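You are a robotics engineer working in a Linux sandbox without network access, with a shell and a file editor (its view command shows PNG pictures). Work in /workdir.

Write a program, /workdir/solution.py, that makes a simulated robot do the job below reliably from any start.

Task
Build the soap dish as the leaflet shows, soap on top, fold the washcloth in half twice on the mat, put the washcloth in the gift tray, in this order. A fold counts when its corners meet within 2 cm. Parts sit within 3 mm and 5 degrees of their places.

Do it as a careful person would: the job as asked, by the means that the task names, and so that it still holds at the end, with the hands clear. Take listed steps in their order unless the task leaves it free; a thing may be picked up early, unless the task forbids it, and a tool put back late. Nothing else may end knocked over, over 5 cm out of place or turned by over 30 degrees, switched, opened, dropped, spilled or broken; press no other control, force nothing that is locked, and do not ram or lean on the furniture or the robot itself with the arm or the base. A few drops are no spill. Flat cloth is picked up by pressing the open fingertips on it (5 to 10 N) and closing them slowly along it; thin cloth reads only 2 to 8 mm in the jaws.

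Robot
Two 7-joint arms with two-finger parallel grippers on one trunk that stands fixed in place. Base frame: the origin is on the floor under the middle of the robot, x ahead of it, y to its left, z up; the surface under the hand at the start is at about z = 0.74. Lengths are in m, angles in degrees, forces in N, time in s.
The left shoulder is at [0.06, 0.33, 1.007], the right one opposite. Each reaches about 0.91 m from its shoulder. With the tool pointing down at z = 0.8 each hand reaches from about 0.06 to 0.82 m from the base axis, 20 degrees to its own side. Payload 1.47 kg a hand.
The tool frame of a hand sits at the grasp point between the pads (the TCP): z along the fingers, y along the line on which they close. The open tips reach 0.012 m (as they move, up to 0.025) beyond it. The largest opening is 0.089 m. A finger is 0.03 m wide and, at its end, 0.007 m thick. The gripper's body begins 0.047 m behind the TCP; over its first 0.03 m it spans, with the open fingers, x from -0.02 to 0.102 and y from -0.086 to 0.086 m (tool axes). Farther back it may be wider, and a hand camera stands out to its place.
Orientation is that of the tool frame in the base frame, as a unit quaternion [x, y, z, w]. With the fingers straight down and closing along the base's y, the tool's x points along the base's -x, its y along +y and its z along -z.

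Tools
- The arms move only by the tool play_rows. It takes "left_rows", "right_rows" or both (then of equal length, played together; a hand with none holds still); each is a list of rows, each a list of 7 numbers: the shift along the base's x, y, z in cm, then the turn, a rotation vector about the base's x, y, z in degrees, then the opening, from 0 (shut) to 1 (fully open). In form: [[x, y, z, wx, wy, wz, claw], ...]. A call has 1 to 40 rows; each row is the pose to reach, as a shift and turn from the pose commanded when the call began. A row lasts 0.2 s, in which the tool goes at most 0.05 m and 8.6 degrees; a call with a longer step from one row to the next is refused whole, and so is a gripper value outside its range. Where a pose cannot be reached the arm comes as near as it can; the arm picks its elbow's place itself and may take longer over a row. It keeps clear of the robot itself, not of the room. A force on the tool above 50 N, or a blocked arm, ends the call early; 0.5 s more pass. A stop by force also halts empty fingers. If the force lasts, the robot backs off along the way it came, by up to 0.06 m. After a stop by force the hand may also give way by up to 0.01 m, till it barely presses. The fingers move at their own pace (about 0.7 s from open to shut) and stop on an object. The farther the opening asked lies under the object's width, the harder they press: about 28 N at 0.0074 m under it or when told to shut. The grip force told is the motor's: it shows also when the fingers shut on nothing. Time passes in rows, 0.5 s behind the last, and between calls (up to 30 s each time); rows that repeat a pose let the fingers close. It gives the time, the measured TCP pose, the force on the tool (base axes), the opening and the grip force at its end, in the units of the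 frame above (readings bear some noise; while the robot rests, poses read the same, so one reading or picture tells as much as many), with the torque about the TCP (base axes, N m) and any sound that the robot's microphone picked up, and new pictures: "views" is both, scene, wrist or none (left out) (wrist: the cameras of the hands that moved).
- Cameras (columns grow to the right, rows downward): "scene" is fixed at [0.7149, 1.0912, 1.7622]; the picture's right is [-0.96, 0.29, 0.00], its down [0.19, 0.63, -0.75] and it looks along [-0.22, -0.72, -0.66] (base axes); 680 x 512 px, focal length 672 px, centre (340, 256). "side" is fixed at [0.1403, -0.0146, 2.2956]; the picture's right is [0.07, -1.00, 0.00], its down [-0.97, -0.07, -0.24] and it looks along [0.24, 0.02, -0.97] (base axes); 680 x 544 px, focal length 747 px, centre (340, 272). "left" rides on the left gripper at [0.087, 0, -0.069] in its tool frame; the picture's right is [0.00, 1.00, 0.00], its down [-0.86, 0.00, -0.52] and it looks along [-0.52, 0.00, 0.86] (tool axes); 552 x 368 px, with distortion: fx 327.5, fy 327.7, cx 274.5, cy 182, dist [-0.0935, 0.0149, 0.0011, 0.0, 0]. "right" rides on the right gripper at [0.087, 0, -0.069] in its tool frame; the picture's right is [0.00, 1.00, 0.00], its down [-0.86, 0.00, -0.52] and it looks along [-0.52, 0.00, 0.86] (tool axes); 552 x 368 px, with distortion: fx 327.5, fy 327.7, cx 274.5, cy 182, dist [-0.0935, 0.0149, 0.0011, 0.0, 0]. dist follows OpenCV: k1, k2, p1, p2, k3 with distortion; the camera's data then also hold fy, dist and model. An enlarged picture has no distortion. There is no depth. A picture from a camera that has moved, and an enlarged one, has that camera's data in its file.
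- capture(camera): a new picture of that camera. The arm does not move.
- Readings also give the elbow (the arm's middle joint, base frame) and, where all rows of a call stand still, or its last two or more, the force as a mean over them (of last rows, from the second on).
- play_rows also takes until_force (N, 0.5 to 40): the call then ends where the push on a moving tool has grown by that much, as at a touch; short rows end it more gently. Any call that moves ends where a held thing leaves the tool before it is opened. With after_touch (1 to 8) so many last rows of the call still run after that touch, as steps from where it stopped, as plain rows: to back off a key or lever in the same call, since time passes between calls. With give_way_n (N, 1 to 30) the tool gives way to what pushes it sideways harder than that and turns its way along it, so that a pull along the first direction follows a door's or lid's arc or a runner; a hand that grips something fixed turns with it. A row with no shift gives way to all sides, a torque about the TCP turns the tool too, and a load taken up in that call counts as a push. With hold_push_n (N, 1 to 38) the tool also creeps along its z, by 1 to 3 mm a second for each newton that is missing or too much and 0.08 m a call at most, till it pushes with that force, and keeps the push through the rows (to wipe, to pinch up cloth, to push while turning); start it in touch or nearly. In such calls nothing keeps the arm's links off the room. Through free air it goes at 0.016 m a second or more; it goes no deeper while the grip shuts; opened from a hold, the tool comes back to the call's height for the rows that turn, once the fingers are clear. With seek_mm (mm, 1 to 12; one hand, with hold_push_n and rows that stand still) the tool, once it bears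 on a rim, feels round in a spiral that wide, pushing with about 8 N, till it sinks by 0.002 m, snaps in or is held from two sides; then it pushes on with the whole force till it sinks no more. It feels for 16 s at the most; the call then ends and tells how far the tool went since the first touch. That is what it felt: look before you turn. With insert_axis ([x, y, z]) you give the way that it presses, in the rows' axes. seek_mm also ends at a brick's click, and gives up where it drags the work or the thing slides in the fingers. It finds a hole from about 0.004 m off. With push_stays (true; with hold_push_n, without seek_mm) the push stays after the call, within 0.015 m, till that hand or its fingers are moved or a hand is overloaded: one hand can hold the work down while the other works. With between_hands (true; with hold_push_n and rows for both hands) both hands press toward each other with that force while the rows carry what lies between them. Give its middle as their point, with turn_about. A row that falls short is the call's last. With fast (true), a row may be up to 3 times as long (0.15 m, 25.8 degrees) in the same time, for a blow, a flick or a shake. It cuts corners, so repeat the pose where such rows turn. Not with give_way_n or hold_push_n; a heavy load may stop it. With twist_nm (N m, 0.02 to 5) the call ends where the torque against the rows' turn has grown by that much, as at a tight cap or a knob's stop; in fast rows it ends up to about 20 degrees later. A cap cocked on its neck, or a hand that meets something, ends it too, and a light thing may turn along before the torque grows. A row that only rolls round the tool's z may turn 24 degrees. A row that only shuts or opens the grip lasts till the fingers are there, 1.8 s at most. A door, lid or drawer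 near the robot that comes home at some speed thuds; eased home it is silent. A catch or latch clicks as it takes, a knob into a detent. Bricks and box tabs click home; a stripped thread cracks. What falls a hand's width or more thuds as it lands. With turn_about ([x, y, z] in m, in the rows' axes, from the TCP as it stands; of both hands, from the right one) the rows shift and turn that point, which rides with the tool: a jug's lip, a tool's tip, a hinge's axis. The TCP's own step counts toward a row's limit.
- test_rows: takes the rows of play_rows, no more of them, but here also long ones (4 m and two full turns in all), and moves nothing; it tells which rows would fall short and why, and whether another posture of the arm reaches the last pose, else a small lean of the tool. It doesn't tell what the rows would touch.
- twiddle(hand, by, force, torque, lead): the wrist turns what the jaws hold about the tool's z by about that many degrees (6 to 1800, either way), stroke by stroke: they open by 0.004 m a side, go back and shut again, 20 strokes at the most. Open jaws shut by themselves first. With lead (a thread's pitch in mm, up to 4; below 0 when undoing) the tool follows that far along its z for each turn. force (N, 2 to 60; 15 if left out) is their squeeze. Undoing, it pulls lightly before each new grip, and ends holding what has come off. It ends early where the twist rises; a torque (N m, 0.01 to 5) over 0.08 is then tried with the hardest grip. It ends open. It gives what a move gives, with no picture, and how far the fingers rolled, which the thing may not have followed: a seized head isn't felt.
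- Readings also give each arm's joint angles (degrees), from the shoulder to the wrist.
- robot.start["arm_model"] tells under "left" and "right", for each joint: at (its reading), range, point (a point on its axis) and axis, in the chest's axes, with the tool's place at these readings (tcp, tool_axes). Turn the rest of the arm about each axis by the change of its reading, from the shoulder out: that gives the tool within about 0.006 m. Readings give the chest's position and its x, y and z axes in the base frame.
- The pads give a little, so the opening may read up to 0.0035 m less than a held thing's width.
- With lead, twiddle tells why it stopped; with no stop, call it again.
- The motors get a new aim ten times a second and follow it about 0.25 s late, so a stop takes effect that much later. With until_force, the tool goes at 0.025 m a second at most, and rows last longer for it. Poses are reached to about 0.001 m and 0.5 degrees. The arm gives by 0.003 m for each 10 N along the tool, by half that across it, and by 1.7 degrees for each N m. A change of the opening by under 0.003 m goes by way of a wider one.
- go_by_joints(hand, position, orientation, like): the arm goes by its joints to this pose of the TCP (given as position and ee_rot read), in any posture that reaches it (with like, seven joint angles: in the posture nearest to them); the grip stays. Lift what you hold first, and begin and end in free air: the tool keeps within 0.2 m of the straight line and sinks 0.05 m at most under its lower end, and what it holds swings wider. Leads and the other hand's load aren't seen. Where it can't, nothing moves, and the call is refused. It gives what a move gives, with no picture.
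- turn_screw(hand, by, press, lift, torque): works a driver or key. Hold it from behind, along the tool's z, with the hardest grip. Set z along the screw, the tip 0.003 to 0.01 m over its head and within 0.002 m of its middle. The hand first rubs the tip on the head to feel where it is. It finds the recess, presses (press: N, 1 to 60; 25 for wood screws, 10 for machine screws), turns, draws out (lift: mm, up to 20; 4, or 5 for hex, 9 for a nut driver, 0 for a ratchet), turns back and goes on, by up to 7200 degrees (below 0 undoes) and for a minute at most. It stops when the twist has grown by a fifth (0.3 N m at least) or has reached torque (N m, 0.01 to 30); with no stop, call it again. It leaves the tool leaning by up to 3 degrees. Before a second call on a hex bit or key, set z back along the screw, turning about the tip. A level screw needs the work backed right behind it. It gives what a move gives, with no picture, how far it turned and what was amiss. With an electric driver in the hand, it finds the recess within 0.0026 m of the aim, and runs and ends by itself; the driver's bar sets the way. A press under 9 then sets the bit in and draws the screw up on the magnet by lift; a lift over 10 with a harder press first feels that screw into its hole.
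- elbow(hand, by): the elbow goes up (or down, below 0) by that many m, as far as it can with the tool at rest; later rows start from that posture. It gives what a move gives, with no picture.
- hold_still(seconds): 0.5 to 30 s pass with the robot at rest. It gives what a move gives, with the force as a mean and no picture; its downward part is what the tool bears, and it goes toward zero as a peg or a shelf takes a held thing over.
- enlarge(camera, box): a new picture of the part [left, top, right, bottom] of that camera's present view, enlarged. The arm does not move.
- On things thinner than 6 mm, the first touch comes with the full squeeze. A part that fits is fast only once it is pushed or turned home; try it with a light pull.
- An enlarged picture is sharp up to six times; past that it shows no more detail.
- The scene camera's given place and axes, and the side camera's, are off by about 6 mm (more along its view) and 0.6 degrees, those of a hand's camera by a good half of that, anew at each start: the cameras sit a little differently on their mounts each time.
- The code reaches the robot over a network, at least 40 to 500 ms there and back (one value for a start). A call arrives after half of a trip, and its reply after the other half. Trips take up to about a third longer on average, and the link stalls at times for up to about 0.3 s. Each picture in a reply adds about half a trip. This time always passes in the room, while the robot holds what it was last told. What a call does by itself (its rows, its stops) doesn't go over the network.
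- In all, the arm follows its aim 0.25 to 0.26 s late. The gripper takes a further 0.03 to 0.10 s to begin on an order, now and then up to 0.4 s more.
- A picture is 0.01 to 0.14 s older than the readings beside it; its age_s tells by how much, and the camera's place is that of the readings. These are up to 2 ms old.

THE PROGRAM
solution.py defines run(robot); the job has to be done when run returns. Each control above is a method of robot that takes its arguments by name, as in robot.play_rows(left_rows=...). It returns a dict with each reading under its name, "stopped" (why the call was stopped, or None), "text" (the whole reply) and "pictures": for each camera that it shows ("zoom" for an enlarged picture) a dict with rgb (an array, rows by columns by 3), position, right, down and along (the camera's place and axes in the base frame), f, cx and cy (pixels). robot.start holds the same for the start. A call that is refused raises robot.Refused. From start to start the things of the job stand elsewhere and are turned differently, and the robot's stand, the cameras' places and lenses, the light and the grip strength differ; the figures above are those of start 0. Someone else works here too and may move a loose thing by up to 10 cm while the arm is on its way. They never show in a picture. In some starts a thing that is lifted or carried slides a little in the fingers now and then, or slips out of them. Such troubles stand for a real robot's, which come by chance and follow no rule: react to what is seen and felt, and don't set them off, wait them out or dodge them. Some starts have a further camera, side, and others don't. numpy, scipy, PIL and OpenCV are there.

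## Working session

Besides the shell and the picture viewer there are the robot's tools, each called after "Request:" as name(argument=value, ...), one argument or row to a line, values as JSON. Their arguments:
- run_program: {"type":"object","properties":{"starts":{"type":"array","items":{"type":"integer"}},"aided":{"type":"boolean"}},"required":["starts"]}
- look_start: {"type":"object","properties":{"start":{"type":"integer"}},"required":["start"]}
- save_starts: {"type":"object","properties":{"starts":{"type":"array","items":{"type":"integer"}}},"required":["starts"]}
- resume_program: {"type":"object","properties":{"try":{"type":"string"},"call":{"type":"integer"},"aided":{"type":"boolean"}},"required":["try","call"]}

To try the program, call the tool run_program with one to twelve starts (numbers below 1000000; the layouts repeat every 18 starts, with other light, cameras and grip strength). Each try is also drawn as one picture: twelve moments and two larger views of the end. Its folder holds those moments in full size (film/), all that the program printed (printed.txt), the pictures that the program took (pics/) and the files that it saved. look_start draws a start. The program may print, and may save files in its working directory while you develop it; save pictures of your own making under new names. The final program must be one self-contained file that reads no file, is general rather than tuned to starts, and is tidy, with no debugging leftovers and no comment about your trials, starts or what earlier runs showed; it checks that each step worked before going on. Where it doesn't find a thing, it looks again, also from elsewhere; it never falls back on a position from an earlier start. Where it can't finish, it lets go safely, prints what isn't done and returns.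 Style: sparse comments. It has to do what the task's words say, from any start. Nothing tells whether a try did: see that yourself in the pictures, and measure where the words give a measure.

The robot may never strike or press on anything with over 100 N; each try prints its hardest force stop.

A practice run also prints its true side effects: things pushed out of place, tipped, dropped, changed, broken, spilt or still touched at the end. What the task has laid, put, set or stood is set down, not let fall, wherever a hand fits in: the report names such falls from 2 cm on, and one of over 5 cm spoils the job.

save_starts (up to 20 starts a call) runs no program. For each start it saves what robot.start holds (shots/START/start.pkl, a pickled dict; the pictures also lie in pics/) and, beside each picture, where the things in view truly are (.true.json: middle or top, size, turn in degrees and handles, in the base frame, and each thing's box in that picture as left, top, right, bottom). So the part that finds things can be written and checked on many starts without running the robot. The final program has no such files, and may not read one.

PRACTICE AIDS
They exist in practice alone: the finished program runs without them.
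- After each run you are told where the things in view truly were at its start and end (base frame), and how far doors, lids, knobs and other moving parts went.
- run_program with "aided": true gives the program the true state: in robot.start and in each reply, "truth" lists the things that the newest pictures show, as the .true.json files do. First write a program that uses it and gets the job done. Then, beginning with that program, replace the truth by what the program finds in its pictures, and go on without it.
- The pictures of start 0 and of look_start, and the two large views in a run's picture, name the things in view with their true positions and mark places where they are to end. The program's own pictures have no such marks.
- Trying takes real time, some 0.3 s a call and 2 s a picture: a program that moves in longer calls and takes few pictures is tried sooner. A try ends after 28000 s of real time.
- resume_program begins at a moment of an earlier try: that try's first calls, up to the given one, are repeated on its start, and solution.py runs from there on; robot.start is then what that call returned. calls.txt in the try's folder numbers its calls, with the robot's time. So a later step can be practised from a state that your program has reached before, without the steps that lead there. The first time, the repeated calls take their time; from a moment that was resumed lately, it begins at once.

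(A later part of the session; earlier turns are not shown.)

```bash
cd /workdir && ls src exp w && wc -l src/* exp/*
```

```text
exp:
common.py
e1.py
e10.py
e11.py
e12.py
e13.py
e2.py
e3.py
e4.py
e5.py
e6.py
e7.py
e8.py
e9.py

src:
00_head.py
10_motion.py
20_camera.py
25_fitting.py

w:
a.png
b.png
lib.py
mont.py
queue.txt
rect.py
results.txt
show.sh
summ.py
t1.py
t2.py
t3.py
t4.py
t5.py
   49 src/00_head.py
  173 src/10_motion.py
  111 src/20_camera.py
  144 src/25_fitting.py
   88 exp/common.py
   36 exp/e1.py
   24 exp/e10.py
   28 exp/e11.py
   33 exp/e12.py
   14 exp/e13.py
   27 exp/e2.py
   30 exp/e3.py
   32 exp/e4.py
   21 exp/e5.py
   19 exp/e6.py
   20 exp/e7.py
   24 exp/e8.py
   26 exp/e9.py
  899 total
```

```bash
cd /workdir && cat src/00_head.py src/10_motion.py src/20_camera.py src/25_fitting.py
```

```text
"""Builds the slatted soap dish, folds the washcloth twice on the mat and lays it in the gift tray."""
import itertools
import math
from dataclasses import dataclass, replace

import cv2
import numpy as np
from scipy import ndimage, optimize
from scipy.spatial.transform import Rotation

HANDS = ("left", "right")
SIDE = {"left": 1, "right": -1}
SHOULDER = {"left": np.array([0.06, 0.33, 1.007]), "right": np.array([0.06, -0.33, 1.007])}
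MAX_OPEN = 0.089
TOOL_DOWN = Rotation.from_quat([0, 1, 0, 0])
UP = np.array([0.0, 0.0, 1.0])


class Failed(Exception):
    pass


def unit(v):
    v = np.asarray(v, float)
    return v / (np.linalg.norm(v) + 1e-12)


def dist(a, b):
    return float(np.linalg.norm(np.asarray(a)[:2] - np.asarray(b)[:2]))


def heading(deg):
    return np.array([math.cos(math.radians(deg)), math.sin(math.radians(deg))])


def bearing(v):
    return math.degrees(math.atan2(v[1], v[0]))


def wrap(deg, period=360):
    return (deg + period / 2) % period - period / 2


def perp(v):
    return np.array([-v[1], v[0]])


def at(xy, z):
    return np.array([xy[0], xy[1], z], float)
# ---------------------------------------------------------------- motion

def tip_length(width):
    """How far the fingertips reach beyond the TCP at this opening."""
    return math.sqrt(0.055 ** 2 - (width / 2 - 0.0082) ** 2) - 0.030


@dataclass
class Pose:
    """A TCP pose. At yaw 0 the camera is on the robot's side; lean tips the fingers that way, in degrees."""
    p: np.ndarray
    yaw: float
    lean: tuple = (0.0, 0.0)
    width: float = None

    @property
    def rot(self):
        swing = Rotation.from_rotvec([self.lean[1], -self.lean[0], 0], degrees=True)
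        return swing * Rotation.from_euler("z", self.yaw, degrees=True) * TOOL_DOWN

    @property
    def axes(self):
        return self.rot.as_matrix()

    def shifted(self, d, **changes):
        return replace(self, p=self.p + np.asarray(d, float), **changes)

    def raised(self, dz, **changes):
        return self.shifted(UP * dz, **changes)

    def level(self, z, **changes):
        return replace(self, p=at(self.p, z), **changes)

    @staticmethod
    def of(p, rot):
        z = rot.apply(UP)
        lean = unit(z[:2]) * math.degrees(math.acos(np.clip(-z[2], -1, 1)))
        swing = Rotation.from_rotvec([lean[1], -lean[0], 0], degrees=True)
        return Pose(np.array(p, float), bearing(-(swing.inv() * rot).apply([1, 0, 0])), tuple(lean))


def azimuth(hand, p):
    return bearing(np.asarray(p)[:2] - SHOULDER[hand][:2])


def wrist_turn(hand, pose):
    """0 to 360; the last joint's stops lie near both ends."""
    return (pose.yaw - azimuth(hand, pose.p)) % 360


def stretch(hand, pose):
    """Distance from shoulder to wrist; the arm is straight at 0.649."""
    z = pose.axes[:, 2]
    flange = pose.p - 0.247 * z - SHOULDER[hand]
    return float(np.linalg.norm(flange - 0.076 * unit(flange - z * (flange @ z))))


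def within_reach(hand, pose, toward=None, most=40):
    """The pose leaned outward (or along toward) just enough to be reached, with its fingertips in place."""
    out = unit(pose.p[:2] - SHOULDER[hand][:2])
    if toward is not None:
        out = unit(toward) * np.sign(np.dot(toward, out))
    tip = pose.p + 0.025 * pose.axes[:, 2]
    for angle in range(0, most + 1, 2):
        leaned = replace(pose, lean=tuple(np.add(pose.lean, out * angle)))
        leaned.p = tip - 0.025 * leaned.axes[:, 2]
        if stretch(hand, leaned) < 0.634:
            return leaned
    return None


class Arms:
    def __init__(self, robot):
        self.robot = robot
        self.last = robot.start
        self.width = {h: min(self.opening(h), MAX_OPEN) for h in HANDS}
        self.aim = {h: self.pose(h) for h in HANDS}

    def call(self, name, **args):
        reply = getattr(self.robot, name)(**args)
        if "left_position" in reply:
            self.last = reply
        return reply

    def pose(self, hand):
        pose = Pose.of(self.last[hand + "_position"], Rotation.from_quat(self.last[hand + "_ee_rot"]))
        return replace(pose, width=self.width[hand])

    def opening(self, hand):
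        return self.last[hand + "_grip_width"]

    def force(self, hand):
        return np.array(self.last.get(hand + "_mean force", self.last[hand + "_force"]))

    def _unwound(self, hand, poses):
        """The present aim and the given poses, with yaws that do not turn over the last joint's stops."""
        now = replace(self.aim[hand], width=self.width[hand])
        turn = 180 + SIDE[hand] * self.last[hand + "_joint angles"][6]
        offset = wrap(turn - wrist_turn(hand, now))
        path = [replace(now, yaw=turn - offset + azimuth(hand, now.p))]
        for pose in poses:
            step = wrap(pose.yaw - path[-1].yaw)
            turn = path[-1].yaw + step - azimuth(hand, pose.p) + offset
            if abs(step) > 25 and not 8 < turn < 352:
                step -= 360 * np.sign(turn - 180)
            path.append(replace(pose, yaw=path[-1].yaw + step,
                                width=path[-1].width if pose.width is None else pose.width))
        return path

    def _steps(self, paths, step, turn):
        """Cuts the paths into rows; hands that move together pass their waypoints together."""
        paths = {h: self._unwound(h, poses) for h, poses in paths.items()}
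        out = {h: [] for h in paths}
        for i in range(1, len(next(iter(paths.values())))):
            n = 1
            for path in paths.values():
                a, b = path[i - 1], path[i]
                angle = abs(b.yaw - a.yaw) + dist(a.lean, b.lean)
                n = max(n, math.ceil(np.linalg.norm(b.p - a.p) / step), math.ceil(angle / turn))
            for h, path in paths.items():
                a, b = path[i - 1], path[i]
                for t in np.arange(1, n + 1) / n:
                    out[h].append(Pose(a.p + t * (b.p - a.p), a.yaw + t * (b.yaw - a.yaw),
                                       tuple(np.add(a.lean, t * np.subtract(b.lean, a.lean))),
                                       a.width + t * (b.width - a.width)))
        return out

    def _rows(self, hand, poses):
        now = self.aim[hand]
        back = now.rot.inv()
        return [[*map(float, (q.p - now.p) * 100), *map(float, (q.rot * back).as_rotvec(degrees=True)),
                 float(np.clip(q.width / MAX_OPEN, 0, 1))] for q in poses]

    def play(self, steps, **options):
        count = len(next(iter(steps.values())))
        for part in np.array_split(np.arange(count), math.ceil(count / 40)):
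            rows = {h + "_rows": self._rows(h, [poses[i] for i in part]) for h, poses in steps.items()}
            reply = self.call("play_rows", **rows, **options)
            for h, poses in steps.items():
                self.aim[h] = poses[part[-1]]
                self.width[h] = self.aim[h].width
                if reply["stopped"] or "hold_push_n" in options or not self.arrived(h):
                    self.aim[h] = self.pose(h)
            if reply["stopped"]:
                break
        return reply

    def arrived(self, hand, goal=None):
        now, goal = self.pose(hand), goal or self.aim[hand]
        return np.linalg.norm(now.p - goal.p) < 0.007 and (now.rot * goal.rot.inv()).magnitude() < 0.05

    def move(self, hand, *poses, **options):
        return self.move_all({hand: poses}, **options)

    def move_all(self, paths, step=0.04, turn=7.5, **options):
        return self.play(self._steps(paths, step, turn), **options)

    def can_follow(self, paths):
        steps = self._steps(paths, 0.15, 45)
        text = self.call("test_rows", **{h + "_rows": self._rows(h, q) for h, q in steps.items()})["text"]
        return "fall short" not in text

    def grip(self, widths, rows=1, **options):
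        return self.move_all({h: [replace(self.aim[h], width=w)] * rows for h, w in widths.items()}, **options)

    def settle(self, hand, goal, within=0.0004, tries=4):
        """Takes out the arm's play by small steps."""
        for _ in range(tries):
            now, aim = self.pose(hand), self.aim[hand]
            turn = goal.rot * now.rot.inv()
            if np.linalg.norm((goal.p - now.p) * [1, 1, 0.4]) < within and turn.magnitude() < within * 15:
                break
            self.move(hand, Pose.of(aim.p + 0.85 * (goal.p - now.p), turn * aim.rot))
# ---------------------------------------------------------------- pictures

CAMERA_AT = np.array([0.087, 0.0, -0.069])
CAMERA_TILT = 31.2


class View:
    """A picture with its camera; mount is the correction (shift, turn) to the camera's stated place."""

    def __init__(self, picture, mount=np.zeros(6), width=None):
        self.rgb = np.ascontiguousarray(picture["rgb"])
        self.stated = np.array(picture["position"], float), Rotation.from_matrix(
            np.array([picture["right"], picture["down"], picture["along"]], float).T).as_matrix()
        self.k = np.array([[picture["f"], 0, picture["cx"]], [0, picture.get("fy", picture["f"]), picture["cy"]], [0, 0, 1]])
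        self.dist = np.array(picture.get("dist", np.zeros(5)), float)
        self.log = cv2.GaussianBlur(np.log(self.rgb.astype(np.float32) + 25), (0, 0), 0.6)
        self.remount(mount)
        self.clear = np.ones(self.rgb.shape[:2], np.uint8)
        if width is not None:
            self._mask_fingers(width)

    def remount(self, mount):
        origin, axes = self.stated
        self.origin = origin + axes @ mount[:3]
        self.axes = axes @ Rotation.from_rotvec(mount[3:]).as_matrix()

    def _mask_fingers(self, width):
        turn = Rotation.from_euler("y", -CAMERA_TILT, degrees=True).apply([[0, 1, 0], [-1, 0, 0], [0, 0, 1]])
        for side in (-1, 1):
            for near, far, thick in ((tip_length(width) + 0.002, -0.018, 0.012), (-0.018, -0.04, 0.03)):
                box = np.array(list(itertools.product((-0.018, 0.018), side * (width / 2 + np.array([-0.003, thick])), (near, far))))
                px = self._pixels((box - CAMERA_AT) @ turn.T)
                cv2.fillConvexPoly(self.clear, cv2.convexHull(px.astype(np.int32)), 0)

    def _pixels(self, q):
        depth = np.maximum(q[..., 2], 1e-3)
        x, y = np.clip(q[..., 0] / depth, -2, 2), np.clip(q[..., 1] / depth, -2, 2)
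        k1, k2, p1, p2, k3 = self.dist
        r = x * x + y * y
        s = 1 + r * (k1 + r * (k2 + r * k3))
        u = x * s + 2 * p1 * x * y + p2 * (r + 2 * x * x)
        v = y * s + p1 * (r + 2 * y * y) + 2 * p2 * x * y
        return np.stack([self.k[0, 0] * u + self.k[0, 2], self.k[1, 1] * v + self.k[1, 2]], -1) - 0.5

    def project(self, points):
        return self._pixels((np.asarray(points, float) - self.origin) @ self.axes)

    def on_plane(self, pixels, z):
        flat = cv2.undistortPoints(np.reshape(pixels, (-1, 1, 2)) + 0.5, self.k, self.dist)[:, 0]
        rays = np.c_[flat, np.ones(len(flat))] @ self.axes.T
        return self.origin + rays * ((z - self.origin[2]) / rays[:, 2:])

    def sample(self, image, pixels):
        px = np.asarray(pixels, np.float32)
        return cv2.remap(image, px[..., 0], px[..., 1], cv2.INTER_LINEAR, borderValue=0)

    def sees(self, points, margin=3):
        u, v = np.moveaxis(np.rint(self.project(points)).astype(int), -1, 0)
        rows, cols = self.clear.shape
        inside = (u >= margin) & (u < cols - margin) & (v >= margin) & (v < rows - margin)
        return inside & (self.clear[np.clip(v, 0, rows - 1), np.clip(u, 0, cols - 1)] > 0)


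class Plan:
    """A view drawn on a level plane; columns run along x, rows along y."""

    def __init__(self, view, centre, half, z, cell=0.001):
        self.view, self.cell, self.z = view, cell, z
        half = np.broadcast_to(half, 2)
        self.corner = np.asarray(centre)[:2] - half
        x, y = np.meshgrid(*(self.corner[i] + cell * np.arange(int(2 * half[i] / cell)) for i in range(2)))
        self.points = np.stack([x, y, np.full_like(x, z)], -1)
        self.pixels = view.project(self.points)
        self.seen = view.sees(self.points)
        self.rgb = view.sample(view.rgb, self.pixels)

    def xy(self, cells):
        return self.corner + np.asarray(cells, float) * self.cell

    def cells(self, xy):
        return (np.asarray(xy)[..., :2] - self.corner) / self.cell


def white_of(view):
    """The colour of the table top, the brightest large grey in the picture."""
    rgb = cv2.blur(view.rgb, (5, 5)).astype(np.float32) + 2
    a, b, _ = tones(rgb, np.ones(3))
    pale = rgb[(view.clear > 0) & (np.abs(a) < 0.15) & (np.abs(b - 0.05) < 0.2) & (rgb.max(-1) < 254)]
    return np.median(pale[pale[:, 1] >= np.percentile(pale[:, 1], 75)], 0)


def tones(rgb, white):
    """Logs of red over green, green over blue, and green, against the table's."""
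    log = np.log((rgb.astype(np.float32) + 2) / np.float32(white))
    return log[..., 0] - log[..., 1], log[..., 1] - log[..., 2], log[..., 1]


def viewing_pose(hand, target, height, turn=180):
    """A pose whose camera looks down on the target, as steeply as the arm's reach allows."""
    az = azimuth(hand, target)
    for back in np.arange(0, 0.4, 0.02):
        eye = at(np.asarray(target)[:2] - back * heading(az), target[2] + height)
        sight = unit(target - eye)
        up = at(-heading(az + turn), 0)
        up = unit(up - sight * (up @ sight))
        axes = Rotation.from_matrix(np.array([up, np.cross(sight, up), sight]).T) * Rotation.from_euler(
            "y", CAMERA_TILT - 8, degrees=True)
        pose = Pose.of(eye - axes.apply(CAMERA_AT), axes)
        if stretch(hand, pose) < 0.62:
            break
    return pose
# ---------------------------------------------------------------- fitting known shapes

@dataclass
class Spot:
    """The middle of a thing's top face and the heading of its own x."""
    p: np.ndarray
    yaw: float
    score: float = 0.0

    @property
    def frame(self):
        return self.p, Rotation.from_euler("z", self.yaw, degrees=True).as_matrix()

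    def point(self, along, across=0.0, up=0.0):
        return self.p + self.frame[1] @ [along, across, up]

    def local(self, xy):
        return (np.asarray(xy)[..., :2] - self.p[:2]) @ self.frame[1][:2, :2]

    def outside(self, xy, size):
        """Signed distance from a rectangle of that size."""
        over = np.abs(self.local(xy)) - np.asarray(size[:2]) / 2
        return np.linalg.norm(np.maximum(over, 0), axis=-1) + np.minimum(over.max(-1), 0)


def rim(corners, z=0.0, spacing=0.002):
    """Rows of point and outward normal along a top face's edges; the face lies to the left of the way round."""
    rows = []
    for a, b in zip(corners, np.roll(corners, -1, 0)):
        n = max(1, round(dist(a, b) / spacing))
        rows += [[*(a + (b - a) * t), z, *-perp(unit(b - a)), 0] for t in (np.arange(n) + 0.5) / n]
    return np.array(rows)


def rectangle(size, centre=(0, 0)):
    return np.array([[1, 1], [-1, 1], [-1, -1], [1, -1]]) * np.asarray(size[:2]) / 2 + centre


def edge_strength(slope, walled):
    """A wall in sight is darker than the top face; elsewhere any change of colour counts."""
    return np.where(walled, np.maximum(-slope.mean(-1), 0), np.sqrt((slope ** 2).mean(-1)))


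def search_edges(view, shape, guess, span, turns, heights=(0,)):
    """The best place for the shape within span of the guess, among these turns and heights."""
    cell = max(np.linalg.norm(view.origin - guess.p) / view.k[0, 0], span / 25)
    plan = Plan(view, guess.p, np.linalg.norm(shape[:, :2], axis=1).max() + span + 0.02, guess.p[2], cell)
    image = cv2.GaussianBlur(view.sample(view.log, plan.pixels), (0, 0), 0.7)
    slope_y, slope_x = (g * plan.seen[..., None] for g in np.gradient(image, axis=(0, 1)))
    steps = np.arange(-round(span / cell), round(span / cell) + 1)
    shifts = np.stack(np.meshgrid(steps, steps), -1).reshape(-1, 2)
    directions = [heading(guess.yaw + 15 * k) for k in range(24)]
    maps = np.zeros((2, 24, *plan.seen.shape), np.float32)
    best, drawn = replace(guess, score=-1), set()
    for turn, height in itertools.product(turns, heights):
        origin, axes = Spot(guess.p + UP * height, guess.yaw + turn).frame
        points, normals = origin + shape[:, :3] @ axes.T, shape[:, 3:] @ axes.T
        rays = points - view.origin
        walled = ((normals * rays).sum(1) < -0.02).astype(int)
        facing = (normals[:, :2] @ np.transpose(directions)).argmax(1)
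        for w, k in set(zip(walled, facing)) - drawn:
            maps[w, k] = np.tanh(edge_strength(slope_x * directions[k][0] + slope_y * directions[k][1], w) / 0.08)
            drawn.add((w, k))
        cells = np.rint(plan.cells(view.origin + rays * (plan.z - view.origin[2]) / rays[:, 2:])).astype(int)
        index = np.ravel_multi_index((walled, facing, cells[:, 1], cells[:, 0]), maps.shape, mode="clip")
        scores = maps.take(index + (shifts @ [1, maps.shape[3]])[:, None], mode="clip").mean(1)
        scores /= max(view.sees(points).mean(), 0.4)
        if scores.max() > best.score:
            best = Spot(guess.p + at(shifts[scores.argmax()] * cell, height), guess.yaw + turn, float(scores.max()))
    return best


def find_edges(view, shape, frame, reach):
    """For the shape's points in sight: the nearest edge in the picture, its normal and its weight."""
    origin, axes = frame
    points, normals = origin + shape[:, :3] @ axes.T, shape[:, 3:] @ axes.T
    keep = view.sees(points, 6)
    points, normals = points[keep], normals[keep]
    if not keep.any():
        return shape[keep], np.zeros((0, 2)), np.zeros((0, 2)), np.zeros(0)
    pixels = view.project(points)
    along = view.project(points + 0.001 * np.cross(axes[:, 2], normals)) - pixels
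    across = along[:, ::-1] * [1, -1] / np.linalg.norm(along, axis=1, keepdims=True)
    across *= np.sign((across * (view.project(points + 0.001 * normals) - pixels)).sum(1, keepdims=True))
    steps = np.arange(-reach, reach + 0.01, 0.25)
    probe = pixels[:, None] + across[:, None] * steps[:, None]
    slope = (view.sample(view.log, probe + 0.7 * across[:, None]) - view.sample(view.log, probe - 0.7 * across[:, None])) / 1.4
    strength = edge_strength(slope, ((normals * (points - view.origin)).sum(1) < -0.02)[:, None])
    peaks = (strength >= ndimage.maximum_filter1d(strength, 3, axis=1)) & (np.abs(steps) < reach - 0.1)
    weights = np.tanh(strength / 0.06) * peaks
    k = (weights * np.exp(-0.5 * (steps / reach) ** 2)).argmax(1)
    return shape[keep], pixels + across * steps[k, None], across, weights[np.arange(len(k)), k]


def fit_edges(views, shape, frame_of, sigma, with_mount=False, reaches=(3, 2, 1.5), firsts=None):
    """Least squares on frame_of's arguments, which start at 0; gives them and how well the edges bear them out."""
    n = len(sigma)
    sigma = np.r_[sigma, [0.004] * 3 + [0.005] * 3] if with_mount else np.asarray(sigma)

    def errors(x):
        if with_mount:
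            for view in views:
                view.remount(x[n:] * sigma[n:])
        origin, axes = frame_of(*(x * sigma)[:n])
        return np.concatenate([((view.project(origin + rows[:, :3] @ axes.T) - pixels) * across).sum(1)
                               for view, (rows, pixels, across, _) in zip(views, found)])

    x = np.zeros(len(sigma))
    for reach in reaches:
        frames = firsts or [frame_of(*(x * sigma)[:n])] * len(views)
        found, firsts = [find_edges(view, shape, frame, reach) for view, frame in zip(views, frames)], None
        weight = np.concatenate([f[3] for f in found])
        for scale in (8, 2, 1, 0.7, 0.7):
            e = errors(x)
            slopes = np.array([(errors(x + d) - e) / 0.01 for d in 0.01 * np.eye(len(x))])
            w = 0.3 * weight / (1 + (e / scale) ** 2)
            x = x - np.linalg.solve((slopes * w) @ slopes.T + np.eye(len(x)), slopes @ (w * e) + x)
        e = errors(x)
    return x * sigma, float((weight * (np.abs(e) < 1)).sum() / max(len(weight), 0.3 * len(shape)))


def fit_spot(views, shape, guess, height=1e-5, **options):
    def moved(x, y, z, turn):
        return Spot(guess.p + [x, y, z], guess.yaw + turn)

    x, support = fit_edges(views, shape, lambda *x: moved(*x).frame, [0.01, 0.01, height, 5], **options)
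    return replace(moved(*x[:4]), score=support), x[4:]


def match_boxes(layers, cell, yaws):
    """Scores, by yaw, of rectangles laid over maps; a layer is (map, size, size of a hole or None)."""
    out = []
    half = int(max(math.hypot(*size[:2]) for _, size, _ in layers) / 2 / cell) + 1
    grid = np.stack(np.meshgrid(*[np.arange(-half, half + 1) * cell] * 2), -1)
    for yaw in yaws:
        def cover(size):
            return np.clip(0.5 - Spot(np.zeros(3), yaw).outside(grid, size) / cell, 0, 1)

        score = 0
        for image, size, hole in layers:
            kernel = cover(size) - (0 if hole is None else cover(hole))
            score = score + cv2.filter2D(np.float32(image), -1, np.float32(kernel / kernel.sum()), borderType=cv2.BORDER_CONSTANT)
        out.append(score)
    return np.array(out)
```

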